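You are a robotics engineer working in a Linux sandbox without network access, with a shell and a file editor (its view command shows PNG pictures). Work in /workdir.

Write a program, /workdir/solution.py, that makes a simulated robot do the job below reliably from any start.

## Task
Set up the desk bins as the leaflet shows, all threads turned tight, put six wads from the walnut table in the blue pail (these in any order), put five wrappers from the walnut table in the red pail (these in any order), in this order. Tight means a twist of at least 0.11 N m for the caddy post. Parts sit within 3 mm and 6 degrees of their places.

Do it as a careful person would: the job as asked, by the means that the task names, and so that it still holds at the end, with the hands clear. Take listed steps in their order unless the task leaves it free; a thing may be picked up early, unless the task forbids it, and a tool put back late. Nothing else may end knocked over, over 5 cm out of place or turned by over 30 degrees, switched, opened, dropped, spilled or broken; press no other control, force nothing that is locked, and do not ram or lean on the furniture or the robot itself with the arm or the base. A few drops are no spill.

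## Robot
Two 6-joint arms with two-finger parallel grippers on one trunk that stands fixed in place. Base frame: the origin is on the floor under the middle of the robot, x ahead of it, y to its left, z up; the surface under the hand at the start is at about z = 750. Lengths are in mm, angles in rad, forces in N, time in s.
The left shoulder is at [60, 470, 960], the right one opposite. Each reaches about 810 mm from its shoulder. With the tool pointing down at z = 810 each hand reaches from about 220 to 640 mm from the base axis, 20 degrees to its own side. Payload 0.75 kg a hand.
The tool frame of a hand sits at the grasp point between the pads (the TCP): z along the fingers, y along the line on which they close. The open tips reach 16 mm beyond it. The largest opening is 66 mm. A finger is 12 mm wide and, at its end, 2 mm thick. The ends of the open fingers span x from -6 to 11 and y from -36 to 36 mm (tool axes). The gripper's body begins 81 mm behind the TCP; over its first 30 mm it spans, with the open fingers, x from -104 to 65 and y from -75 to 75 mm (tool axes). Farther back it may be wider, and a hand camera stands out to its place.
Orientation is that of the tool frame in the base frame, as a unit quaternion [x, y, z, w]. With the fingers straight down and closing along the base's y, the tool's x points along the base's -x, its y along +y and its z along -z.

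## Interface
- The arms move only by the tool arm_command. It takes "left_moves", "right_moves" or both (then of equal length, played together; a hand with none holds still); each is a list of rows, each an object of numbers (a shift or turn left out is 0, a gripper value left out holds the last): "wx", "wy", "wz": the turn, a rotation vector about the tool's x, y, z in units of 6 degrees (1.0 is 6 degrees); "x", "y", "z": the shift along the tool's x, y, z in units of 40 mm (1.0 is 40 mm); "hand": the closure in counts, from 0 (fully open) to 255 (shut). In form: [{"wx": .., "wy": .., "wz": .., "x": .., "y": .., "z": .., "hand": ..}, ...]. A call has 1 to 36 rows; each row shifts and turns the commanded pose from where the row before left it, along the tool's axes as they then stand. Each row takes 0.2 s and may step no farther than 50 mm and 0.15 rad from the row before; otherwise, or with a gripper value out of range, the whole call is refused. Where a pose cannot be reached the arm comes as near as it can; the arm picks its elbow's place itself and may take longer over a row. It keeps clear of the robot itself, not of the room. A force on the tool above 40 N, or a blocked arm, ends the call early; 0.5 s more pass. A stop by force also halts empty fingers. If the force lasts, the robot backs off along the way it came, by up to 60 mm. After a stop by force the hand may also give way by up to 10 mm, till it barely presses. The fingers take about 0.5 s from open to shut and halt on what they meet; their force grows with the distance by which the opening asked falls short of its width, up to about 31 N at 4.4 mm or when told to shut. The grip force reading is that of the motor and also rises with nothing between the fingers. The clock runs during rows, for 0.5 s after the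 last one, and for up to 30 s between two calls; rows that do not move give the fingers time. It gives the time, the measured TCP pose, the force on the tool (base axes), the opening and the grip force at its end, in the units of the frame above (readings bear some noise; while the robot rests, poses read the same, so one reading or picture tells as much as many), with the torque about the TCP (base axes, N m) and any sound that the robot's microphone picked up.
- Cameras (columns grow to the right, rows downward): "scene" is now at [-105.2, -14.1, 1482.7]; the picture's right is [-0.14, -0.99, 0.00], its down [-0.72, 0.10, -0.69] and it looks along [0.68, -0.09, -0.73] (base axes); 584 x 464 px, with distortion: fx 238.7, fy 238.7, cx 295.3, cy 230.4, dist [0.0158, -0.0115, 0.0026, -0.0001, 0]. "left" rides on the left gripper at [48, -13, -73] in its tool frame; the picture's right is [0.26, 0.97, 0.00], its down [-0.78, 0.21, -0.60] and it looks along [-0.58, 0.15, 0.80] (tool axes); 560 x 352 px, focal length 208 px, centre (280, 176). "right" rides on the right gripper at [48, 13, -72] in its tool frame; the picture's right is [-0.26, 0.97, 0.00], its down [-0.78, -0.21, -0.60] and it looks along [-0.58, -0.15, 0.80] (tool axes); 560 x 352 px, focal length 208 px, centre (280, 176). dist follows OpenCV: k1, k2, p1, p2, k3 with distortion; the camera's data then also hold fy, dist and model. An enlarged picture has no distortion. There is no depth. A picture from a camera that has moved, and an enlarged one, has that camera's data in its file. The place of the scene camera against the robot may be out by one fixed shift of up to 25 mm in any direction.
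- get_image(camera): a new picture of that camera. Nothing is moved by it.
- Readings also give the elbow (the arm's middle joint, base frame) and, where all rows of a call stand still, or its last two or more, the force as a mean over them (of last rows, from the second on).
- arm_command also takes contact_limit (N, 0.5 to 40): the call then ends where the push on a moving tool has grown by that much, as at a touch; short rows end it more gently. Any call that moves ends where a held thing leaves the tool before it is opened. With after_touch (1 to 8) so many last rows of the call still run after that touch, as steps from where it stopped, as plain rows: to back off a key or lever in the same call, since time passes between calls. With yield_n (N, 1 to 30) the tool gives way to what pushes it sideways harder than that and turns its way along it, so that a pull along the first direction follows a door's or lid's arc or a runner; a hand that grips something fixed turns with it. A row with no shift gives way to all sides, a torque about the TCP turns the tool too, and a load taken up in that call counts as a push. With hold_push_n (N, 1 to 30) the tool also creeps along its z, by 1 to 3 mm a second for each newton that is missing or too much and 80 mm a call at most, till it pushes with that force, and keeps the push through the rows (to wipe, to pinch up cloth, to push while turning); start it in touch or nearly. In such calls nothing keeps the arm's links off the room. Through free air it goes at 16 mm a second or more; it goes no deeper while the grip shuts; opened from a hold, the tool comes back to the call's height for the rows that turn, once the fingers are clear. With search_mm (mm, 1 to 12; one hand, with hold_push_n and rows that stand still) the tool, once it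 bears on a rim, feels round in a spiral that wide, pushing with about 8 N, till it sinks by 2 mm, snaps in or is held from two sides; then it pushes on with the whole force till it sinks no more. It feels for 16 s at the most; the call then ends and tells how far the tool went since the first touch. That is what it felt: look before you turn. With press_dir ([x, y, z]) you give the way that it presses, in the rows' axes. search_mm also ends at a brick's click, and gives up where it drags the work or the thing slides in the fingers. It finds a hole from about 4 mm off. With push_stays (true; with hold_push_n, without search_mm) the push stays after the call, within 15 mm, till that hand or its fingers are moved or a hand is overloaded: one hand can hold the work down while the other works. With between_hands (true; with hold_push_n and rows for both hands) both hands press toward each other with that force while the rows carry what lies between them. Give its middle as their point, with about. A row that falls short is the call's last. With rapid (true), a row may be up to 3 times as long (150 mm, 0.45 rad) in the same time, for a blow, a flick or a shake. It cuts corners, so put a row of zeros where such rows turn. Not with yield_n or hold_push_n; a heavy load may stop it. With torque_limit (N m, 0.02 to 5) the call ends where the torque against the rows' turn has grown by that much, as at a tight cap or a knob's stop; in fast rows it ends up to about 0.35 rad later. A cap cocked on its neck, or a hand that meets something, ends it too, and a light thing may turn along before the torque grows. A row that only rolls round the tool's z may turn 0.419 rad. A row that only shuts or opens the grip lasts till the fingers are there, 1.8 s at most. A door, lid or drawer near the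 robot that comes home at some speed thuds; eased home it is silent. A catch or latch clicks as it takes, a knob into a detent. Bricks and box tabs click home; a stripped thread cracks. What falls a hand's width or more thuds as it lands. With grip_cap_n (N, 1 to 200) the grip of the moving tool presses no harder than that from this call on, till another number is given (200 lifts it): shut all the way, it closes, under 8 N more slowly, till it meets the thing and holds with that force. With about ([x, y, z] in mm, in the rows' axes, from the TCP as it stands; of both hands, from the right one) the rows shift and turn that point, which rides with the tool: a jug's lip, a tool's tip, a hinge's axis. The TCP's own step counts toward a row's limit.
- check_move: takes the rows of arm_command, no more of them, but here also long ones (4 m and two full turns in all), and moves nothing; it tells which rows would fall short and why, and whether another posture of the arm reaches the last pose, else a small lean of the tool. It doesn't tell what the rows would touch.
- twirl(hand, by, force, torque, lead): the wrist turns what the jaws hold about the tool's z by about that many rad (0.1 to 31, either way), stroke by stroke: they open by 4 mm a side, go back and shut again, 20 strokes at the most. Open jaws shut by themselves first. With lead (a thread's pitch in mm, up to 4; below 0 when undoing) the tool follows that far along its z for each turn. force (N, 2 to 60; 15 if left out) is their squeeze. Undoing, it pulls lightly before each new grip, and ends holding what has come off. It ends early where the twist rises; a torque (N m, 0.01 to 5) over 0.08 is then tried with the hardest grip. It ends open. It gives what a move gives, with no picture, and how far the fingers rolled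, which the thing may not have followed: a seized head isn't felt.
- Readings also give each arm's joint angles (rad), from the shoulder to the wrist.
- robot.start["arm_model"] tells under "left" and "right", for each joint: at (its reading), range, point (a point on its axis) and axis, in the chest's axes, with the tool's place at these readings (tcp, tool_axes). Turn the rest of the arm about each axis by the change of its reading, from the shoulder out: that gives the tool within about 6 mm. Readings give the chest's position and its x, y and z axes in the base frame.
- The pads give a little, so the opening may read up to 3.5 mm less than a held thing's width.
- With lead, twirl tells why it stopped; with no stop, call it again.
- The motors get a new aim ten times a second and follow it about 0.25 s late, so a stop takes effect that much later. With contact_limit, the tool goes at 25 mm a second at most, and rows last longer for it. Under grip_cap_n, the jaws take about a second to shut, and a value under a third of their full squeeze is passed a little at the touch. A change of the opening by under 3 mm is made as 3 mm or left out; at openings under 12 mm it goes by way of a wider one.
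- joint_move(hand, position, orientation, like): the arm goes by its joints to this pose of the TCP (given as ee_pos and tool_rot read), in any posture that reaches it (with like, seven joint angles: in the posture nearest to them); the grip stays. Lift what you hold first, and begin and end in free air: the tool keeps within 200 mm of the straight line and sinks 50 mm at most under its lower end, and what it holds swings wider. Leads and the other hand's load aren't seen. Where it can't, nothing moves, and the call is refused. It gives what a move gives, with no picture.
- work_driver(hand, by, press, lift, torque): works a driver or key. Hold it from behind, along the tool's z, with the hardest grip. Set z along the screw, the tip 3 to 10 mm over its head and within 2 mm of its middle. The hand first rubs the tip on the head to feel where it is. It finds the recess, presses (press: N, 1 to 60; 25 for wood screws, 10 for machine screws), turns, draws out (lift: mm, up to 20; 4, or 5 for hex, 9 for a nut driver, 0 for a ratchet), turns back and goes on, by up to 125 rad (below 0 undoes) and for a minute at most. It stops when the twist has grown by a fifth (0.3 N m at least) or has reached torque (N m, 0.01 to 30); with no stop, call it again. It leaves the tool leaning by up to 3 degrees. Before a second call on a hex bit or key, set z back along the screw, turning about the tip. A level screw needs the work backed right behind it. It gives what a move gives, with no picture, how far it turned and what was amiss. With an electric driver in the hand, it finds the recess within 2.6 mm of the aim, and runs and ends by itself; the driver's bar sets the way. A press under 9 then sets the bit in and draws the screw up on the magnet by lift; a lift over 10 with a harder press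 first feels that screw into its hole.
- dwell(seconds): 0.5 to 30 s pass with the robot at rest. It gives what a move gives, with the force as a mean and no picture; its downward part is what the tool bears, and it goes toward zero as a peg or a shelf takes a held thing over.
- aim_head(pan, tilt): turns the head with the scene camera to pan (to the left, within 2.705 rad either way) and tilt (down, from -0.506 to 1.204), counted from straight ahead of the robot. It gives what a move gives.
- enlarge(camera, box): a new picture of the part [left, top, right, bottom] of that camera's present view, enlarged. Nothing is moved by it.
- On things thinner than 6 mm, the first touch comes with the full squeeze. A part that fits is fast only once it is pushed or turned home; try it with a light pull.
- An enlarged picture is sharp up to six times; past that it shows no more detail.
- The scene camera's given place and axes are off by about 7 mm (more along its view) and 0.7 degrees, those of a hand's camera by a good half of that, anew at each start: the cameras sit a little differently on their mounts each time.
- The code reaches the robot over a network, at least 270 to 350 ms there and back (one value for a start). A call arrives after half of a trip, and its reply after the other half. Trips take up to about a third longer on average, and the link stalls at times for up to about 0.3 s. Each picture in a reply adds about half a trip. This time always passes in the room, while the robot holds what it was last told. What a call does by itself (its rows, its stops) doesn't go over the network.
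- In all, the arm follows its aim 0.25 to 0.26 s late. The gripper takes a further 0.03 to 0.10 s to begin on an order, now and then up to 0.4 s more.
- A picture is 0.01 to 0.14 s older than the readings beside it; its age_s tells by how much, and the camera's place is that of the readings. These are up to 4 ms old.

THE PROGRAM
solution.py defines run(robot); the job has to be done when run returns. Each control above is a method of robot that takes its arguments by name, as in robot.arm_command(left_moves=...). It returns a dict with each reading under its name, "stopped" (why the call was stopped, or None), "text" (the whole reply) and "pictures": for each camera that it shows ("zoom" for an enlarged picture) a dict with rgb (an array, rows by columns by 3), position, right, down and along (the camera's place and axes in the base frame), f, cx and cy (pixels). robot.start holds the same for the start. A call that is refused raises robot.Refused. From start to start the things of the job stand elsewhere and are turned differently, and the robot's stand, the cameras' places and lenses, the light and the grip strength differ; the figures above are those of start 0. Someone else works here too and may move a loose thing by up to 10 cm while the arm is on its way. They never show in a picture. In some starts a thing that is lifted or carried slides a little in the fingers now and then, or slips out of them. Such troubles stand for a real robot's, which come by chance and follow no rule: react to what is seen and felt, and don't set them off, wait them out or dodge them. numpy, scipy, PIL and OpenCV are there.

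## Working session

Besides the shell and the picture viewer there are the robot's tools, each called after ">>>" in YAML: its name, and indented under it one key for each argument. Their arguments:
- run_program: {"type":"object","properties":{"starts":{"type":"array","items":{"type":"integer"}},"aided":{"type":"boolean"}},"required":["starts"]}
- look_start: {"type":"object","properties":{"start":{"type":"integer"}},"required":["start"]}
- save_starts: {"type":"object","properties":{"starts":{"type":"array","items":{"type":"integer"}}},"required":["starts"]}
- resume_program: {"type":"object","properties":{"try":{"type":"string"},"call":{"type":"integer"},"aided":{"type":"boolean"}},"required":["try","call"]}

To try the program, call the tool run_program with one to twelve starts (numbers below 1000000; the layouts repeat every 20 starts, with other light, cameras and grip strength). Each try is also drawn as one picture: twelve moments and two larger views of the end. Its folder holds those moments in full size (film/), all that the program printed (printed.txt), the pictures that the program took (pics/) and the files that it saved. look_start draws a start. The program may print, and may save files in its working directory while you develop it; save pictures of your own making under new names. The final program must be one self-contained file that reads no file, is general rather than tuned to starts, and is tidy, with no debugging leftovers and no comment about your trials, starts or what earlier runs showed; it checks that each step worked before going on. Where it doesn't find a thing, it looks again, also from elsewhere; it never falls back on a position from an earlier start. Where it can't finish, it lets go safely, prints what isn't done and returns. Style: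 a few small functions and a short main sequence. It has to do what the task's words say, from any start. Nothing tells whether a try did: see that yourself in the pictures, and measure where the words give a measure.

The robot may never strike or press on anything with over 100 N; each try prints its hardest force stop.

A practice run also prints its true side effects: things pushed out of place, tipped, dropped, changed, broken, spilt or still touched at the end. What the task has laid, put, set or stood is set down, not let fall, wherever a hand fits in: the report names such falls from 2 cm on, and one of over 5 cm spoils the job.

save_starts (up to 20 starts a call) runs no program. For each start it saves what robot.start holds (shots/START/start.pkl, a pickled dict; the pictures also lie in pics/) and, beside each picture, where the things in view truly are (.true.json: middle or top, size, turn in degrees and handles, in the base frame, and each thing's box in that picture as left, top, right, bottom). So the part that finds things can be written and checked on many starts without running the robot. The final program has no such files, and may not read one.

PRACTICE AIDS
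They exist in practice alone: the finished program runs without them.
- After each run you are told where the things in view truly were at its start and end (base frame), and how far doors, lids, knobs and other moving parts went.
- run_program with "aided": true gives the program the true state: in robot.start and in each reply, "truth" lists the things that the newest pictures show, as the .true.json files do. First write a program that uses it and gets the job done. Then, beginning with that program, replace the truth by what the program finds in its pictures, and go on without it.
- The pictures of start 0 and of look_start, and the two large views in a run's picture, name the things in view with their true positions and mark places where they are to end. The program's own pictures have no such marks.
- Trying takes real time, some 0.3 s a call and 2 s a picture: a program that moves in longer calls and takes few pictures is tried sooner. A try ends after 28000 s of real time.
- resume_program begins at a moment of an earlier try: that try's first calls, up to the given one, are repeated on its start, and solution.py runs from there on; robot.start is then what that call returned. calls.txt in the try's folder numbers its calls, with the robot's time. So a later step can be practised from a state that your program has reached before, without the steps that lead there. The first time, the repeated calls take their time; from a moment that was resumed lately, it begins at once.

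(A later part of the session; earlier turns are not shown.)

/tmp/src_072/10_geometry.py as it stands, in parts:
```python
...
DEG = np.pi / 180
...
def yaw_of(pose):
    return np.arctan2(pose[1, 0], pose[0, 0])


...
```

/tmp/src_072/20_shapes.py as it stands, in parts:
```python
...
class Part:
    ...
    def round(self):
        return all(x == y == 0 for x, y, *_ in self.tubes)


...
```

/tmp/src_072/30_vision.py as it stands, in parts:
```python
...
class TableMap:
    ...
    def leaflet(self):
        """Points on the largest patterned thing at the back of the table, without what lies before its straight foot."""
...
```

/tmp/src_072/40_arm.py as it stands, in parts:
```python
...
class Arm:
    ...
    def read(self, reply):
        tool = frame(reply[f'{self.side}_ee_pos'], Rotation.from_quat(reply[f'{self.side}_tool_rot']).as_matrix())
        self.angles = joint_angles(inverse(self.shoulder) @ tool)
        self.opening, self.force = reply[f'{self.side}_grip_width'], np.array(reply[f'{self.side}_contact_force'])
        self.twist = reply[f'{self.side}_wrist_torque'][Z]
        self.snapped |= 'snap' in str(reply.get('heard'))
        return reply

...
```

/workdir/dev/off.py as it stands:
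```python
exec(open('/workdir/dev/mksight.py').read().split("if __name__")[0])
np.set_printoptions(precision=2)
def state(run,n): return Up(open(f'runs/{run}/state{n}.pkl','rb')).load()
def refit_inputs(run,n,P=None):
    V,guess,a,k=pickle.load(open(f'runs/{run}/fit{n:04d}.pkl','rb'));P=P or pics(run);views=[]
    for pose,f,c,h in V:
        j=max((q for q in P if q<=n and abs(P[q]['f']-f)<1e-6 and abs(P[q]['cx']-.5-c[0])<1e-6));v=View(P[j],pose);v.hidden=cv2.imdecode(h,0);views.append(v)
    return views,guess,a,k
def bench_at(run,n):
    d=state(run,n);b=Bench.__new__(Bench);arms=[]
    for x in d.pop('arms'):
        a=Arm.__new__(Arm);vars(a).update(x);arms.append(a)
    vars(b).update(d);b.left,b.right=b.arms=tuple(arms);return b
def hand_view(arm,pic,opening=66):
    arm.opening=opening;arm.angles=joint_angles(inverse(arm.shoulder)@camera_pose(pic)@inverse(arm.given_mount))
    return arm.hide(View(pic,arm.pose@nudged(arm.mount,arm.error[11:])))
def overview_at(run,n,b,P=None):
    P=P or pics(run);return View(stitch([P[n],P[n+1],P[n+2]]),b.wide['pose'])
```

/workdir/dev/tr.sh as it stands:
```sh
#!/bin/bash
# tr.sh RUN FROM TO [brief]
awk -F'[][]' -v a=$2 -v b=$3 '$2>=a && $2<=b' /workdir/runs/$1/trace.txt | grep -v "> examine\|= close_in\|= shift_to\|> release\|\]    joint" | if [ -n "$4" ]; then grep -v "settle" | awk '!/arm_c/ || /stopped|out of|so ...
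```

View /tmp/m.png

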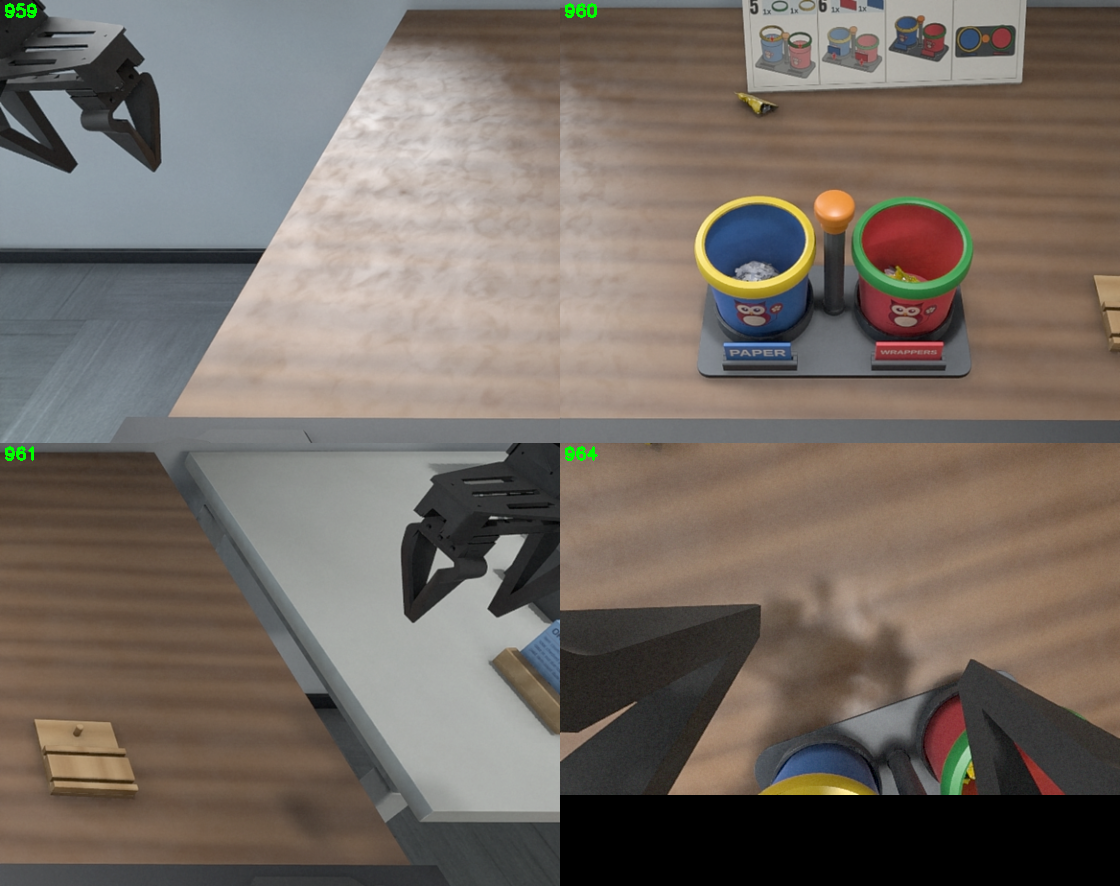

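```bash
cd /workdir && cat > /tmp/a.py <<'E'
exec(open('/workdir/dev/off.py').read())
import glob,re,json
ns=sorted(int(re.findall(r'state(\d+)',f)[0]) for f in glob.glob('runs/072_start96/state*.pkl'))
last=None
for n in ns:
    if n>1000: break
    b=bench_at('072_start96',n)
    s=sorted((int(q[0,3]),int(q[1,3]),round(yaw_of(q)/DEG)) for p,q in b.poses.items() if p.name in('wrapper',))
    k=[(a//8,b//8) for a,b,c in s]
    if k!=last: print(n,s)
    last=k
for f in glob.glob('shots/16/**/*scene*.true.json',recursive=True):
    T=json.load(open(f))
    for t in (T if isinstance(T,list) else T.get('things',T)):
        print(t if not isinstance(t,dict) else {k:v for k,v in t.items() if k!='box'})
E
python3 /tmp/a.py | cut -c1-200
```

```text
26 [(266, 14, 80), (363, -224, 113), (439, 199, 99), (475, -280, -152), (496, 315, 99)]
58 [(260, 26, 79), (357, -212, 112), (433, 210, 99), (469, -269, -153), (489, 326, 98)]
75 [(357, -212, 114), (433, 211, 100), (469, -269, -154), (489, 326, 94)]
250 [(283, -233, 81), (469, -269, -153), (489, 326, 95), (492, -354, -144), (552, 365, 46)]
284 [(281, -233, 81), (467, -269, -153), (487, 326, 94), (489, -354, -142), (550, 364, 46)]
416 [(282, -232, 80), (467, -269, -153), (487, 326, 95), (489, -355, -142), (550, 364, 46)]
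631 [(282, -233, 79), (466, -270, -152), (487, 326, 91), (489, -354, -143), (550, 364, 46)]
804 [(282, -232, 79), (466, -269, -153), (487, 326, 93), (489, -354, -144), (550, 364, 47)]
846 [(466, -269, -152), (487, 326, 93), (489, -354, -142), (550, 364, 46)]
863 [(466, -269, -152), (487, 326, 93), (550, 364, 46)]
879 [(487, 326, 93), (550, 364, 46)]
892 [(550, 364, 46)]
913 [(490, 374, -96), (532, 354, 139), (562, 375, 103)]
931 [(500, 301, -169), (549, 363, 49)]
956 [(701, 104, 80)]
{'name': 'bin caddy', 'centre': [578.0, -4.0, 765.0], 'size': [300.0, 148.0, 30.0], 'yaw': -92.0, 'tilt': 0, 'foot_top_z': [750.0, 780.0]}
{'name': 'blue pail', 'centre': [613.0, 228.0, 810.0], 'size': [116.0, 116.0, 120.0], 'yaw': -84.0, 'tilt': 0, 'foot_top_z': [750.0, 870.0]}
{'name': 'blue sign', 'centre': [339.0, -352.0, 779.0], 'size': [70.0, 4.0, 42.0], 'yaw': -93.0, 'tilt': 0, 'foot_top_z': [758.0, 800.0]}
{'name': 'red pail', 'centre': [612.0, -289.0, 810.0], 'size': [116.0, 116.0, 120.0], 'yaw': -5.0, 'tilt': 0, 'foot_top_z': [750.0, 870.0]}
{'name': 'red sign', 'centre': [304.0, -350.0, 779.0], 'size': [70.0, 4.0, 42.0], 'yaw': -93.0, 'tilt': 0, 'foot_top_z': [758.0, 800.0]}
{'name': 'caddy post', 'centre': [374.0, -353.0, 834.0], 'size': [22.0, 22.0, 152.0], 'yaw': 87.0, 'tilt': 0, 'foot_top_z': [758.0, 910.0]}
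{'name': 'carrying knob', 'centre': [460.0, 440.0, 767.0], 'size': [40.0, 40.0, 34.0], 'yaw': 117.0, 'tilt': 0, 'foot_top_z': [750.0, 784.0]}
{'name': 'yellow pail ring', 'centre': [780.0, 423.0, 758.0], 'size': [126.0, 126.0, 16.0], 'yaw': -106.0, 'tilt': 0, 'foot_top_z': [750.0, 766.0]}
{'name': 'green pail ring', 'centre': [595.0, -478.0, 758.0], 'size': [126.0, 126.0, 16.0], 'yaw': -75.0, 'tilt': 0, 'foot_top_z': [750.0, 766.0]}
{'name': 'wad', 'centre': [332.0, 330.0, 761.0], 'size': [45.0, 33.0, 23.0], 'yaw': 63.0, 'tilt': 0, 'foot_top_z': [750.0, 773.0]}
{'name': 'wad', 'centre': [346.0, -442.0, 763.0], 'size': [47.0, 34.0, 26.0], 'yaw': 155.0, 'tilt': 0, 'foot_top_z': [750.0, 776.0]}
{'name': 'wad', 'centre': [396.0, 112.0, 763.0], 'size': [43.0, 34.0, 26.0], 'yaw': -31.0, 'tilt': 0, 'foot_top_z': [750.0, 776.0]}
{'name': 'wad', 'centre': [337.0, -55.0, 762.0], 'size': [46.0, 36.0, 25.0], 'yaw': -136.0, 'tilt': 0, 'foot_top_z': [750.0, 775.0]}
{'name': 'wad', 'centre': [318.0, 238.0, 762.0], 'size': [45.0, 36.0, 23.0], 'yaw': -4.0, 'tilt': 0, 'foot_top_z': [750.0, 773.0]}
{'name': 'wad', 'centre': [330.0, 24.0, 763.0], 'size': [42.0, 33.0, 26.0], 'yaw': -64.0, 'tilt': 0, 'foot_top_z': [750.0, 776.0]}
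{'name': 'wrapper', 'centre': [360.0, -214.0, 759.0], 'size': [66.0, 39.0, 19.0], 'yaw': 109.0, 'tilt': 0, 'foot_top_z': [750.0, 769.0]}
```

```bash
cd /workdir && W=150 dev/tr.sh 072_start98 835 1110 b | grep -v "trim\|weigh\|fit caddy\|checkpoint" | head -120
```

```text
[841] STEP put wrapper 4 in the red pail
[841] > close_in left wrapper . <[ 0. 0. 18.5] y0.0 t0.0>
[843] = examine left wrapper -> True 0.0s
[850] > put_in_pail left red pail
[850] > way_into left red pail 46.40
[850] = way_into left red pail 46.40 -> (a(18, 6),<[359.7 -78. 882. ] y-76.9 t16.0>,.) 0.6s
[857] STEP put wrapper 5 in the red pail
[857] > rake right wrapper a(6, 4, 4)
[861] = examine right wrapper -> True 0.0s
[861] > rake right wrapper a(6, 4, 4)
[863] = examine right wrapper -> True 0.0s
[863] > rake right wrapper a(6, 4, 4)
[865] = examine right wrapper -> True 0.0s
[865] > rake right wrapper a(6, 4, 4)
[867] = examine right wrapper -> True 0.0s
[867] > rake right wrapper a(6, 4, 4)
[869] = examine right wrapper -> True 0.0s
[869] > rake right wrapper a(6, 4, 4)
[871] = examine right wrapper -> True 0.0s
[871] > rake right wrapper a(6, 4, 4)
[873] = examine right wrapper -> True 0.0s
[873] > rake right wrapper a(6, 4, 4)
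[875] = examine right wrapper -> True 0.0s
[875] ## trouble bin_piece wrapper red pail : the wrapper could not be taken
[875] > recover
[881] > rake right wrapper a(6, 4, 4)
[883] = examine right wrapper -> True 0.0s
[883] > rake right wrapper a(6, 4, 4)
[885] = examine right wrapper -> False 0.0s
[885] > rake right wrapper a(6, 4, 4)
[887] = examine right wrapper -> False 0.0s
[887] > rake right wrapper a(6, 4, 4)
[889] = examine right wrapper -> True 0.0s
[889] > rake right wrapper a(6, 4, 4)
[891] ! examine the wrapper is no longer where it was
[891] ! rake the wrapper is no longer where it was
[891] ## trouble bin_piece wrapper red pail : the wrapper is no longer where it was
[891] > recover
[897] > seek wrapper red pail a(9, 4, 4)
[901] > look_down_on <[520. 0. 750.] y0.0 t0.0>
[903] > look_down_on <[340. 290. 750.] y0.0 t0.0>
[906] > look_down_on <[ 340. -290. 750.] y0.0 t0.0>
[910] > look_down_on <[600. 280. 750.] y0.0 t0.0>
[914] > look_down_on <[ 600. -280. 750.] y0.0 t0.0>
[918] > look_down_on <[360. 540. 750.] y0.0 t0.0>
[922] > look_down_on <[ 360. -540. 750.] y0.0 t0.0>
[926] > look_down_on <[620. 540. 750.] y0.0 t0.0>
[930] > look_down_on <[ 620. -540. 750.] y0.0 t0.0>
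[934] = seek wrapper red pail a(9, 4, 4) -> False 1.3s
[934] ## trouble bin_piece wrapper red pail : no further wrapper is to be had
[934] > recover
[940] > seek wrapper red pail a(9, 4, 4)
[944] > look_down_on <[520. 0. 750.] y0.0 t0.0>
[946] > look_down_on <[340. 290. 750.] y0.0 t0.0>
[948] > look_down_on <[ 340. -290. 750.] y0.0 t0.0>
[952] > look_down_on <[600. 280. 750.] y0.0 t0.0>
[956] > look_down_on <[ 600. -280. 750.] y0.0 t0.0>
[960] > rake right wrapper a(6, 4, 4)
[962] = examine right wrapper -> True 0.0s
[962] = seek wrapper red pail a(9, 4, 4) -> True 5.1s
[962] > rake right wrapper a(6, 4, 4)
[964] = examine right wrapper -> True 0.1s
[964] > seek wrapper red pail a(9, 4, 4)
[970] > look_down_on <[520. 0. 750.] y0.0 t0.0>
[972] > look_down_on <[340. 290. 750.] y0.0 t0.0>
[974] > look_down_on <[ 340. -290. 750.] y0.0 t0.0>
[978] > look_down_on <[600. 280. 750.] y0.0 t0.0>
[982] > look_down_on <[ 600. -280. 750.] y0.0 t0.0>
[986] > rake right wrapper a(6, 4, 4)
[988] = examine right wrapper -> True 0.0s
[988] = seek wrapper red pail a(9, 4, 4) -> True 6.1s
[988] > rake right wrapper a(6, 4, 4)
[990] ! examine the wrapper is no longer where it was
[990] ! rake the wrapper is no longer where it was
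[990] ## trouble bin_piece wrapper red pail : the wrapper is no longer where it was
[990] > recover
[996] > seek wrapper red pail a(9, 4, 4)
[1000] > look_down_on <[520. 0. 750.] y0.0 t0.0>
[1002] > look_down_on <[340. 290. 750.] y0.0 t0.0>
[1005] > look_down_on <[ 340. -290. 750.] y0.0 t0.0>
[1009] > look_down_on <[600. 280. 750.] y0.0 t0.0>
[1013] > look_down_on <[ 600. -280. 750.] y0.0 t0.0>
[1017] > rake right wrapper a(6, 4, 4)
[1019] = examine right wrapper -> False 0.0s
[1019] = seek wrapper red pail a(9, 4, 4) -> True 6.1s
[1019] > rake right wrapper a(6, 4, 4)
[1021] = examine right wrapper -> True 0.0s
[1021] > seek wrapper red pail a(9, 4, 4)
[1027] > look_down_on <[520. 0. 750.] y0.0 t0.0>
[1029] > look_down_on <[340. 290. 750.] y0.0 t0.0>
[1031] > look_down_on <[ 340. -290. 750.] y0.0 t0.0>
[1035] > look_down_on <[600. 280. 750.] y0.0 t0.0>
[1039] > look_down_on <[ 600. -280. 750.] y0.0 t0.0>
[1043] > rake right wrapper a(6, 4, 4)
[1045] = examine right wrapper -> True 0.0s
[1045] = seek wrapper red pail a(9, 4, 4) -> True 5.9s
[1045] > rake right wrapper a(6, 4, 4)
[1047] = examine right wrapper -> True 0.0s
[1047] > rake right wrapper a(6, 4, 4)
[1049] = examine right wrapper -> True 0.0s
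[1049] > rake right wrapper a(6, 4, 4)
[1051] = examine right wrapper -> True 0.0s
[1051] > rake right wrapper a(6, 4, 4)
[1053] = examine right wrapper -> True 0.0s
[1053] > rake right wrapper a(6, 4, 4)
[1055] = examine right wrapper -> True 0.0s
[1067] ## trouble bin_piece wrapper red pail : the wrapper could not be taken
[1067] > recover
[1071] > close_in right wrapper . <[ 5. 0. 18.5] y160.0 t0.0>
[1074] = examine right wrapper -> True 0.0s
[1083] > put_in_pail right red pail
[1083] > way_into right red pail 47.40
[1083] = way_into right red pail 47.40 -> (a(18, 6),<[359.9 -78.1 882. ] y-97.4 t0.0>,.) 0.4s
[1090] STEP check for stray wrappers
[1090] > seek wrapper red pail a(1, 4, 4)
[1096] > look_down_on <[520. 0. 750.] y0.0 t0.0>
[1098] = seek wrapper red pail a(1, 4, 4) -> False 0.8s
[1101] ## DONE
```

```bash
cd /workdir && W=150 dev/tr.sh 072_start89 770 860 b | grep -v "trim\|weigh\|fit caddy\|checkpoint" | head -60; cat dev/slips.py
```

```text
[771] = examine left wrapper -> True 0.0s
[778] > put_in_pail left red pail
[778] > way_into left red pail 45.80
[778] = way_into left red pail 45.80 -> (a(18, 6),<[350.6 -89.9 882. ] y-78.1 t16.0>,.) 0.6s
[785] STEP put wrapper 4 in the red pail
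[785] > close_in left wrapper . <[ 0. 0. 18.5] y180.0 t0.0>
[787] = examine left wrapper -> True 0.0s
[796] > put_in_pail left red pail
[796] > way_into left red pail 43.20
[796] = way_into left red pail 43.20 -> (a(18, 6),<[350.3 -89.8 882. ] y-78.2 t16.0>,.) 0.6s
[803] STEP put wrapper 5 in the red pail
[803] > rake right wrapper a(6, 4, 4)
[807] = examine right wrapper -> True 0.1s
[807] > rake right wrapper a(6, 4, 4)
[809] = examine right wrapper -> True 0.1s
[809] > rake right wrapper a(6, 4, 4)
[811] = examine right wrapper -> True 0.0s
[811] > rake right wrapper a(6, 4, 4)
[813] = examine right wrapper -> True 0.1s
[813] > rake right wrapper a(6, 4, 4)
[815] = examine right wrapper -> True 0.0s
[815] > rake right wrapper a(6, 4, 4)
[817] = examine right wrapper -> True 0.0s
[817] > rake right wrapper a(6, 4, 4)
[819] = examine right wrapper -> True 0.0s
[819] > rake right wrapper a(6, 4, 4)
[821] = examine right wrapper -> True 0.0s
[821] ## trouble bin_piece wrapper red pail : the wrapper could not be taken
[821] > recover
[828] > rake right wrapper a(6, 4, 4)
[830] = examine right wrapper -> True 0.0s
[830] > rake right wrapper a(6, 4, 4)
[832] = examine right wrapper -> True 0.0s
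[832] > rake right wrapper a(6, 4, 4)
[834] = examine right wrapper -> True 0.0s
[834] > rake right wrapper a(6, 4, 4)
[837] = examine right wrapper -> True 0.0s
[850] > close_in right wrapper . <[ 0. 0. 18.5] y170.0 t0.0>
[853] = examine right wrapper -> True 0.0s
#!/usr/bin/env python3
import re,glob,sys,os
import numpy as np
rows=[]
for f in sorted(g for p in sys.argv[1:] if p[0]!='-' for g in glob.glob(f'/workdir/runs/{p}*/trace.txt')):
    run=f.split('/')[-2];cur=None
    for l in open(f):
        m=re.match(r'\[(\d+)\] > close_in (\w+) (wad|wrapper) \. <\[(.*?)\] y(\S+) t(\S+)>',l)
        if m:
            cur=dict(run=run,n=int(m[1]),arm=m[2],kind=m[3],off=[float(x) for x in m[4].split()],yaw=float(m[5]),tilt=float(m[6]),w=[],slip=None,t0=None,Fz=None);continue
        if '> close_in' in l: cur=None
        if cur is None: continue
        m=re.match(r"\[(\d+)\]\s+arm_c (\w) n=(\d+) (\{.*\})?\s*p=\[(.*?)\] F=\[(.*?)\] w=(\S+) T=\S+ t=(\S+)",l)
        if m:
            o=m[4] or '';p=[float(x) for x in m[5].split()];F=[float(x) for x in m[6].split()]
            if "'grip_cap_n': 12" in o: cur['w12']=float(m[7]);cur['Fz']=F[2];cur['z']=p[2]
            elif 'grip_cap_n' in o and cur['t0'] is None: cur['t0']=float(m[8]);cur['w'].append(float(m[7]));rows.append(cur)
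            elif cur['t0'] and m[2]==cur['arm'][0] and not cur.get('end'):
                if 'left the tool' in l: cur['slip']=(round(float(m[8])-cur['t0'],1),p,re.search(r'row (\d+)',l)[1],m[3]);cur['end']=1
                elif m[3]=='1' and float(m[7])>cur['w'][-1]+4: cur['end']=1;cur['dur']=float(m[8])-cur['t0']
                else: cur['w'].append(float(m[7]))
        if 'missed the' in l: cur['miss']=1
rows=[r for r in rows if not r.get('miss')]
if __name__=='__main__':
  for k in('wad','wrapper'):
    R=[r for r in rows if r['kind']==k];print(k,len(R),'slips',sum(bool(r['slip']) for r in R))
    for r in R:
        if r['slip'] or '-a' in sys.argv: print(' ',r['run'],r['n'],r['arm'][0],'yaw',r['yaw'],'tilt',r['tilt'],'off',r['off'][0],'Fz',r['Fz'],'w12',r.get('w12'),r['w'],r['slip'])
```

```bash
cd /workdir && W=390 dev/pic.py 072_start98:861,863,865,867,885,887,891,962 072_start89:807,809,811,813 4; cat > /tmp/a.py <<'E'
exec(open('/workdir/dev/off.py').read())
for run,ns in (('072_start98',(841,857,875,891,990,1067)),('072_start89',(785,803,821))):
  for n in ns:
    b=bench_at(run,n)
    print(n,[(p.name,np.round(q[:3,3]),round(yaw_of(q)/DEG)) for p,q in b.poses.items() if p.name in('wad','wrapper')], [np.round(d[:2,3]) for d in b.decoys])
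  print(np.round(b.leaflet[b.leaflet[:,0]<800]).tolist())
E
python3 /tmp/a.py
```

```text
841 [('wrapper', array([423., 233., 750.]), 135), ('wrapper', array([ 679., -204.,  750.]), 89)] []
857 [('wrapper', array([ 679., -204.,  750.]), 89)] []
875 [('wrapper', array([ 679., -204.,  750.]), 85)] []
891 [] [array([ 687., -207.])]
990 [] [array([ 687., -207.]), array([ 679., -203.])]
1067 [('wrapper', array([ 551., -301.,  750.]), 70)] [array([ 687., -207.]), array([ 679., -203.])]
[[757.0, 238.0], [752.0, 236.0], [750.0, 234.0], [745.0, 232.0], [742.0, 226.0], [740.0, 220.0], [739.0, 212.0], [738.0, 205.0], [737.0, 189.0], [733.0, 146.0], [726.0, 62.0], [716.0, -55.0], [703.0, -228.0], [703.0, -230.0]]
785 [('wrapper', array([490., 206., 750.]), 110), ('wrapper', array([ 639., -167.,  750.]), 79)] []
803 [('wrapper', array([ 639., -167.,  750.]), 79)] []
821 [('wrapper', array([ 641., -178.,  750.]), 80)] []
[[766.0, 132.0], [757.0, 130.0], [756.0, 129.0], [753.0, 128.0], [751.0, 126.0], [746.0, 124.0], [745.0, 122.0], [744.0, 119.0], [742.0, 111.0], [729.0, -3.0], [724.0, -42.0], [710.0, -163.0], [700.0, -263.0], [699.0, -278.0], [699.0, -285.0], [702.0, -292.0], [710.0, -307.0], [712.0, -308.0]]
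```

View /tmp/m.png

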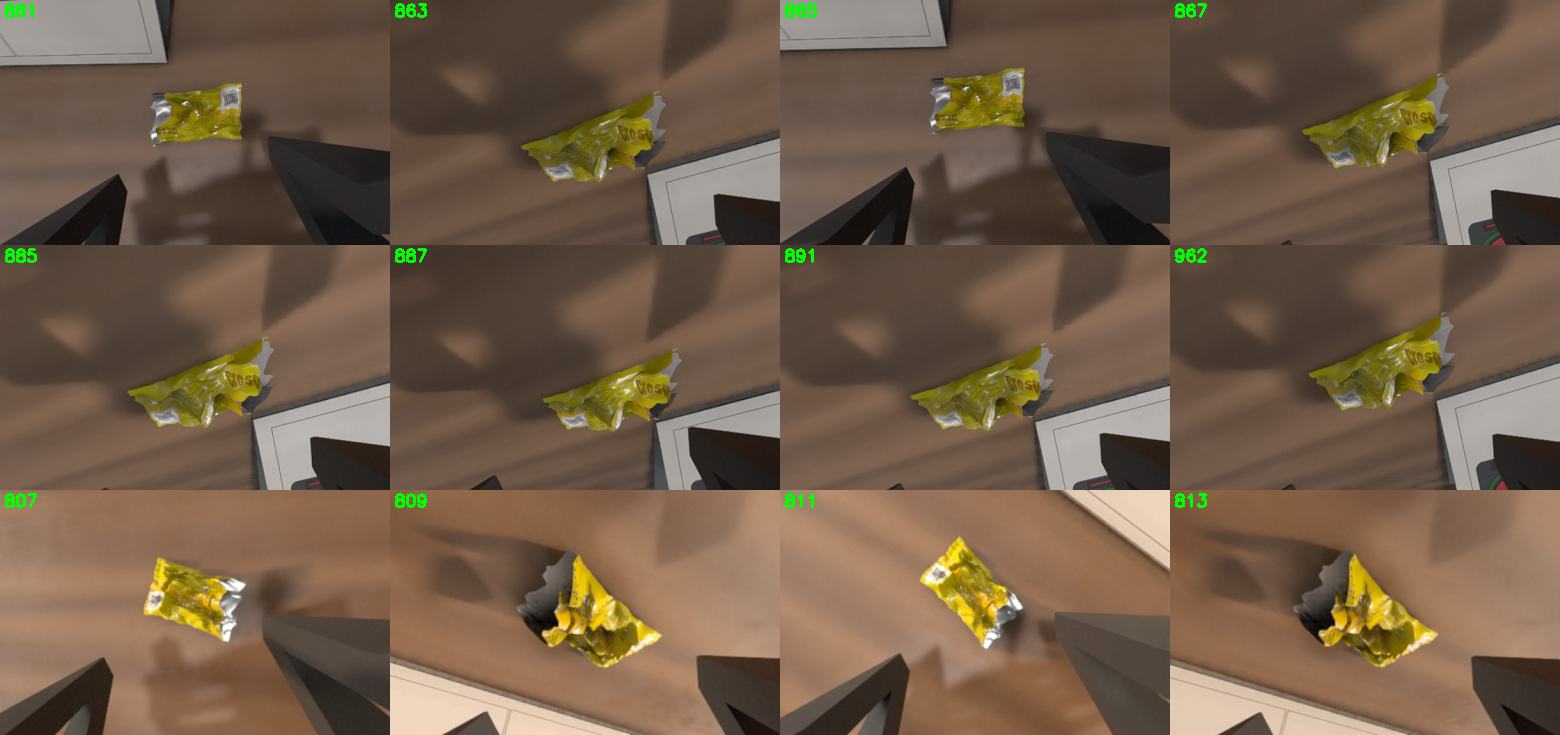

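```bash
cd /workdir && cat dev/build.py; ls dev; cat dev/hooks.py 2>/dev/null | head -150; cat dev/ed.py
```

```text
#!/usr/bin/env python3
# build.py [experiment.py [runs/NNN_startS/stateK.pkl]]
import sys,glob,base64,zlib,re
s=''.join(open(f).read() for f in sorted(glob.glob('/workdir/src/*.py')))
if len(sys.argv)>1:
    r='None'
    if len(sys.argv)>2:
        r=repr((int(re.findall(r'state(\d+)',sys.argv[2])[0]),base64.b64encode(zlib.compress(open(sys.argv[2],'rb').read())).decode()))
    s+=open('/workdir/dev/tail.py').read()+f'RESUME={r}\n'+open(sys.argv[1]).read()
open('/workdir/solution.py','w').write(s.rstrip()+'\n');compile(s,'s','exec')
an1.py
an2.py
an3.py
an4.py
base.py
build.py
cal_005_start13.pkl
cal_005_start9.pkl
cams009.pkl
e1.py
e2.py
e3.py
e4.py
e5.py
e6.py
ed.py
fitcaddy.py
fitfinger.py
kin.py
layouts.pkl
lib.py
lit.pkl
m1.py
m2.py
mklay.py
mklit.py
mksight.py
mock.py
mont.py
off.py
ov.py
owl.py
pic.py
post.py
ring.py
ring2.py
rs.sh
sight005.pkl
sight023.pkl
slips.py
t1.py
t10.py
t11.py
t12.py
t13.py
t14.py
t15.py
t2.py
t3.py
t4.py
t5.py
t6.py
t7.py
t8.py
t9.py
tail.py
tlit.py
tr.sh
vt.py
whole.py
wr.py
x1.py
x2.py
x3.py
x4.py
x5.py
xlit.py
def sub(f,a,b,n=1):
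    import glob
    p,=glob.glob('/workdir/src/'+f+'*');s=open(p).read();assert s.count(a)>=1,(f,a);assert n!=1 or s.count(a)==1,('many',f,a);open(p,'w').write(s.replace(a,b))
```

```bash
cd /workdir && cat src/10_geometry.py src/20_shapes.py src/75_caddy.py
```

```text
"""Assembles the desk bins after their leaflet, then sorts the litter into them.

Lengths are in mm and angles in rad. Poses are 4x4 matrices in the base frame, with the table at
z = TABLE. The scene camera and both arms are first calibrated on the caddy, whose shape is known.
"""
import contextlib
import itertools
from dataclasses import dataclass, replace

import cv2
import numpy as np
from scipy.optimize import least_squares
from scipy.spatial.transform import Rotation

TABLE, TABLE_X, TABLE_Y = 750.0, (205, 880), (-760, 760)
DEG = np.pi / 180
X, Y, Z = 0, 1, 2
inverse = np.linalg.inv


class Trouble(Exception):
    """A step has not worked."""


# ---------------------------------------------------------------- geometry

def unit(vectors):
    return vectors / (np.linalg.norm(vectors, axis=-1, keepdims=True) + 1e-12)


def wrap(angle):
    return (angle + np.pi) % (2 * np.pi) - np.pi


def slide(x=0.0, y=0.0, z=0.0):
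    """A shift; arrays give a stack of poses."""
    shift = np.stack(np.broadcast_arrays(x, y, z), -1)
    pose = np.tile(np.eye(4), shift.shape[:-1] + (1, 1))
    pose[..., :3, 3] = shift
    return pose


def spin(axis, angle):
    """A turn about X, Y or Z; an array gives a stack of poses."""
    i, j = (axis + 1) % 3, (axis + 2) % 3
    pose = np.tile(np.eye(4), np.shape(angle) + (1, 1))
    pose[..., i, i] = pose[..., j, j] = np.cos(angle)
    pose[..., j, i] = np.sin(angle)
    pose[..., i, j] = -np.sin(angle)
    return pose


def frame(origin, axes):
    pose = slide(*origin)
    pose[:3, :3] = Rotation.from_matrix(axes).as_matrix()
    return pose


def nudged(pose, change):
    """The pose shifted by change[:3] and turned about its origin by the rotation vector change[3:]."""
    return frame(pose[:3, 3] + change[:3], Rotation.from_rotvec(change[3:]).as_matrix() @ pose[:3, :3])


def change_between(start, end):
    turn = Rotation.from_matrix(end[..., :3, :3] @ np.swapaxes(start[..., :3, :3], -1, -2))
    return np.concatenate([end[..., :3, 3] - start[..., :3, 3], turn.as_rotvec()], -1)


def apply(pose, points):
    return np.asarray(points, float) @ np.swapaxes(pose[..., :3, :3], -1, -2) + (
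        pose[:3, 3] if pose.ndim == 2 else pose[..., None, :3, 3])


def on_table(x, y, yaw=0.0, lift=0.0):
    return slide(x, y, TABLE + lift) @ spin(Z, yaw)


def yaw_of(pose):
    return np.arctan2(pose[1, 0], pose[0, 0])


def tilt_of(pose):
    return np.arccos(np.clip(pose[2, 2], -1, 1))


def distance(a, b):
    return np.linalg.norm(a[..., :2, 3] - b[..., :2, 3], axis=-1)


def circle(radius, z, x=0.0, y=0.0, count=72):
    angle = np.linspace(0, 2 * np.pi, count, endpoint=False)
    return np.stack([x + radius * np.cos(angle), y + radius * np.sin(angle), np.full(count, z)], 1)


def lathe(*profile, x=0.0, y=0.0):
    return np.vstack([circle(radius, z, x, y) for radius, z in profile])


def block(*axes):
    """All points that take one value from each axis."""
    return np.array(list(itertools.product(*axes)), float)


# ---------------------------------------------------------------- the parts of the kit

@dataclass(eq=False)
class Piece:
    """A convex piece of one colour, given by its corners.

    A flat piece with a window shows within that window, where no later piece hides it.
    The colour 'lit' stands for a grey top that is lighter than the wall below its edge;
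    a 'cover' hides what is behind it, but its own outline is not relied on.
    """
    colour: str
    corners: np.ndarray
    window: np.ndarray = None
    hole: bool = False

    def moved(self, pose):
        return replace(self, corners=apply(pose, self.corners), window=None if self.window is None else apply(pose, self.window))

    def above(self, level):
        return np.maximum(self.corners, [-np.inf, -np.inf, level])


@dataclass(eq=False)
class Part:
    """Its frame lies in the middle of its foot, with z up and -y to its front.

    Tubes (x, y, middle radius, half thickness, bottom, top) are the room that a hand has to leave it.
    The lowest mm of it, up to sunk, may be hidden by what it stands in.
    """
    name: str
    pieces: list
    tubes: list
    radius: float
    height: float
    sunk: float = 0.0
    yaws: tuple = (0.0,)

    @property
    def colour(self):
        return self.pieces[0].colour

    @property
    def corners(self):
        return np.vstack([piece.corners for piece in self.pieces])

    @property
    def round(self):
        return all(x == y == 0 for x, y, *_ in self.tubes)


WELL_X, WELL_Y, WELL_TOP, SLOT_Y, SLOT_TOP, PLATE = 80.0, 14.0, 30.0, -60.5, 21.7, 8.0


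def in_any_colour(part):
    return replace(part, pieces=[replace(piece, colour='any') if piece.window is None else piece for piece in part.pieces])


def with_lit_top(corners):
    return [Piece('grey', corners), Piece('lit', corners[corners[:, 2] == corners[:, 2].max()], window=corners)]


def caddy_pieces():
    pieces = with_lit_top(np.vstack([lathe((14.8, 0), (14.8, PLATE), x=x, y=y) for x in (-135, 135) for y in (-58.8, 58.8)]))
    for x in (-WELL_X, WELL_X):
        pieces += with_lit_top(block((x - 40, x + 40), (SLOT_Y - 7.5, SLOT_Y + 7.5), (PLATE, SLOT_TOP)))
    for colour, x in (('blue', -WELL_X), ('red', WELL_X)):
        pieces += with_lit_top(lathe((56.8, PLATE), (56.8, WELL_TOP), x=x, y=WELL_Y))
        pieces.append(Piece(colour, circle(30, PLATE + 0.4, x, WELL_Y), window=circle(51, WELL_TOP, x, WELL_Y)))
    return pieces


def caddy_tubes():
    tubes = [(x, y, 0, 42, 0, PLATE) for x in (-112, -56, 0, 56, 112) for y in (-36, 36)] + [(0, WELL_Y, 0, 5, 0, 30)]
    for x in (-WELL_X, WELL_X):
        tubes += [(x, WELL_Y, 54.5, 2.5, 0, 30)] + [(x + along, SLOT_Y, 0, 8, 0, 22) for along in (-33, -16, 0, 16, 33)]
    return tubes


def pail(colour):
    tubes = [(0, 0, 50.5, 2, 0, 45), (0, 0, 53.5, 2, 45, 85), (0, 0, 56.2, 1.8, 85, 120)]
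    return Part(f'{colour} pail', [Piece(colour, lathe((46, 0), (49, 2.7), (58, 120)))], tubes, 58, 120)


def ring(colour):
    pieces = [Piece(colour, lathe((62.8, 0), (62.8, 10.3), (61, 15.5))),
              Piece(colour, circle(52.4, 15), window=circle(58, 0), hole=True)]
    return Part(f'{colour} ring', pieces, [(0, 0, 57.7, 5.3, 0, 16)], 63, 16)


def sign(colour):
    return Part(f'{colour} sign', [Piece(colour, block((-34.8, 34.8), (-2, 2), (0, 41.8)))],
                [(x, 0, 0, 2, 0, 42) for x in np.linspace(-33, 33, 9)], 35, 42, 22, tuple(np.arange(-180, 0, 10) * DEG))


def scrap(name):
    """A piece of litter; its x is its long way."""
    length, width, height = (45, 36, 26) if name == 'wad' else (66, 40, 20)
    tubes = [(x * (length - width) / 2, 0, 0, width / 2, 0, height) for x in (-1, 1)]
    corners = block((-length / 2, length / 2), (-width / 2, width / 2), (0, height))
    return Part(name, [Piece('any', corners)], tubes, length / 2 + 3, height)


CADDY = Part('caddy', caddy_pieces(), caddy_tubes(), 165, 30, PLATE - 0.5)
POST = Part('post', [Piece('grey', lathe((10.9, 0), (10.9, 139))), Piece('grey', lathe((6, 139), (6, 151)))],
            [(0, 0, 0, 11.5, 0, 152)], 12, 152, 50)
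KNOB = Part('knob', [Piece('orange', lathe((20, 18), (20, 27), (19, 29.3), (14, 32), (4, 34))),
                     Piece('orange', lathe((14, 0), (14, 18)))], [(0, 0, 0, 14, 0, 18), (0, 0, 0, 20, 18, 34)], 20, 34)
BLUE_PAIL, RED_PAIL = pail('blue'), pail('red')
YELLOW_RING, GREEN_RING = RINGS = ring('yellow'), ring('green')
RING_OF = {BLUE_PAIL: YELLOW_RING, RED_PAIL: GREEN_RING}
BLUE_SIGN, RED_SIGN = SIGNS = sign('blue'), sign('red')
RACK = Part('rack', [Piece('any', block((-52, 52), (-52, 58), (0, 29)))],
            [(x, y, 0, 30, 0, 29) for x in (-24, 24) for y in (-24, 28)], 75, 29)
RACK_FLOOR = 8.0
OWL = ((-5, 52, 13, 11, 1), (-13.3, 74.5, 9, 9.5, 1), (0.8, 74.5, 9, 9.5, 1),  # belly and eyes: degrees from the pail's front,
       (-13, 75, 4, 4.5, 0.4), (0.2, 75, 4, 4.5, 0.4))  # height, half width, half height, paleness
SEATS = {POST: slide(0, WELL_Y, 16), KNOB: slide(0, WELL_Y, 156),
         BLUE_PAIL: slide(-WELL_X, WELL_Y, PLATE), RED_PAIL: slide(WELL_X, WELL_Y, PLATE),
         YELLOW_RING: slide(-WELL_X, WELL_Y, 116), GREEN_RING: slide(WELL_X, WELL_Y, 116),
         BLUE_SIGN: slide(-WELL_X, SLOT_Y, PLATE), RED_SIGN: slide(WELL_X, SLOT_Y, PLATE)}


def hidden_foot(part):
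    """How much of a part's foot may be hidden when it is in its seat."""
    return max(WELL_TOP - SEATS[part][2, 3], 0)


def assembly(mounted):
    """The caddy and the parts on it as one shape; those that have play in their seats only cover it."""
    pieces = [Piece(piece.colour if part in (POST, KNOB) else 'cover', apply(SEATS[part], piece.corners))
              for part in SEATS if part in mounted for piece in part.pieces if not piece.hole]
    return replace(CADDY, pieces=CADDY.pieces + pieces)


# ---------------------------------------------------------------- bringing the caddy within reach of both arms

WORK_X, WORK_YAW, TURNING_X = 346.0, -90 * DEG, 400.0
BY_BOTH_WELLS = Grips(from_above(slide(0, WELL_Y, 28) @ spin(Z, np.pi / 2), LEANS[2:-2]), 66, (50, 60))
BY_ONE_WALL = Grips(resting(from_above(slide([[-WELL_X], [WELL_X]], WELL_Y) @ all_round(54.5, 0)) @ MID_PAD, 0, PLATE + 5), 26, (2.5, 10))
BY_ONE_WALL.drawbacks = np.linalg.norm(BY_ONE_WALL.poses[:, :2, 3], axis=1) / 40
FOOTPRINT = box_points((-150, 150), (-74, 74), (10, 25))


def workplace(bench):
    """The caddy's place: as far to the right of the middle as the right hand needs to stand upright over the post."""
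    places = on_table(WORK_X, np.arange(0, -61, -5), WORK_YAW)
    elbow = bench.right.angles_for(places @ SEATS[POST] @ GRIPS['post'].upright().poses[0] @ slide(z=-HEADROOM))[:, 2]
    return places[np.argmax(np.minimum(elbow, 0.62))]


def turn_to_go(pose):
    return wrap(WORK_YAW - yaw_of(pose))


def caddy_lane(pose, goal):
    """The outline of the ground that the caddy will cross, and that the hands need beside it."""
    areas = [apply(pose, FOOTPRINT * [1.1, 1, 1]), apply(goal, FOOTPRINT * [1.25, 1.2, 1])]
    if abs(turn_to_go(pose)) > 35 * DEG:
        areas.append(circle(180, 0, TURNING_X))
    return cv2.convexHull(np.vstack(areas)[:, :2].astype(np.float32))[:, 0]


def clear_lane(bench):
    """Moves the small things out of the caddy's way as far as it can, each to the side of the arm that will need it."""
    lane = caddy_lane(bench.poses[CADDY], workplace(bench))
    behind = bench.poses[CADDY][0, 3] + 40
    for _ in range(20):
        in_way = [part for part, pose in bench.poses.items() if part is not CADDY and part is not RACK and not part.sunk
                  and depth_in(lane, pose[None, :2, 3])[0] > -min(part.radius, 30) and pose[0, 3] < behind]
        if not (any(move_aside(bench, part, lane, wanted) for wanted in (True, False) for part in in_way)
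                or any(rake_free(bench, part) for part in in_way if part not in LOOSE)):
            return


def move_aside(bench, part, lane, to_its_side):
    arm = bench.arm_for(part)
    spots = free_spots(bench, part, np.array([330, 330 * arm.sign]) if to_its_side else bench.poses[part][:2, 3], lane)
    return shift_to(bench, part, spots[in_easy_reach(arm, spots)] if to_its_side else spots, lambda place: True)


def next_stages(pose, goal):
    """Where the caddy might go next and by which grips, the best first."""
    x, y, yaw, turn = pose[0, 3], pose[1, 3], yaw_of(pose), turn_to_go(pose)
    if abs(turn) < 35 * DEG:
        yield goal, BY_BOTH_WELLS
        if x < TURNING_X + 40:
            yield goal, BY_ONE_WALL
    else:
        for grips, share in itertools.product((BY_BOTH_WELLS, BY_ONE_WALL), (1, 0.5)):
            if x < TURNING_X + 40:
                yield on_table(TURNING_X, 0, yaw + share * np.clip(turn, -100 * DEG, 100 * DEG)), grips
        yield on_table(TURNING_X, 0, yaw), BY_BOTH_WELLS
    for grips, step, share in itertools.product((BY_BOTH_WELLS, BY_ONE_WALL), (130, 70), (1, 0.4)):
        if x > TURNING_X + 20:
            yield on_table(max(x - step, TURNING_X), y * share, yaw), grips
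    yield on_table(x + 15, y + np.sign(y) * 40, yaw), BY_ONE_WALL


def drag_once(bench):
    """Takes the caddy a stage on; litter that could not be cleared is pushed along if there is no way past it."""
    for passed_over in ((CADDY,), (CADDY, *bench.litter('wad', 'wrapper'))):
        others = bench.room(dict.fromkeys(passed_over))
        for goal, grips in next_stages(bench.poses[CADDY], workplace(bench)):
            if stays_clear(others, between(bench.poses[CADDY], goal), FOOTPRINT) and lead_to(bench, CADDY, grips, goal):
                return bench.place_caddy(bench.poses[CADDY])
    raise Trouble('there is no way to draw the caddy nearer')


def fetch_caddy(bench, slack):
    for _ in range(8):
        look_round(bench)
        if (abs(change_between(bench.poses[CADDY], workplace(bench))) < slack * np.array([7, 12, 1, 1, 1, 5 * DEG])).all():
            return
        clear_lane(bench)
        drag_once(bench)
    raise Trouble('the caddy does not come to its place')
```

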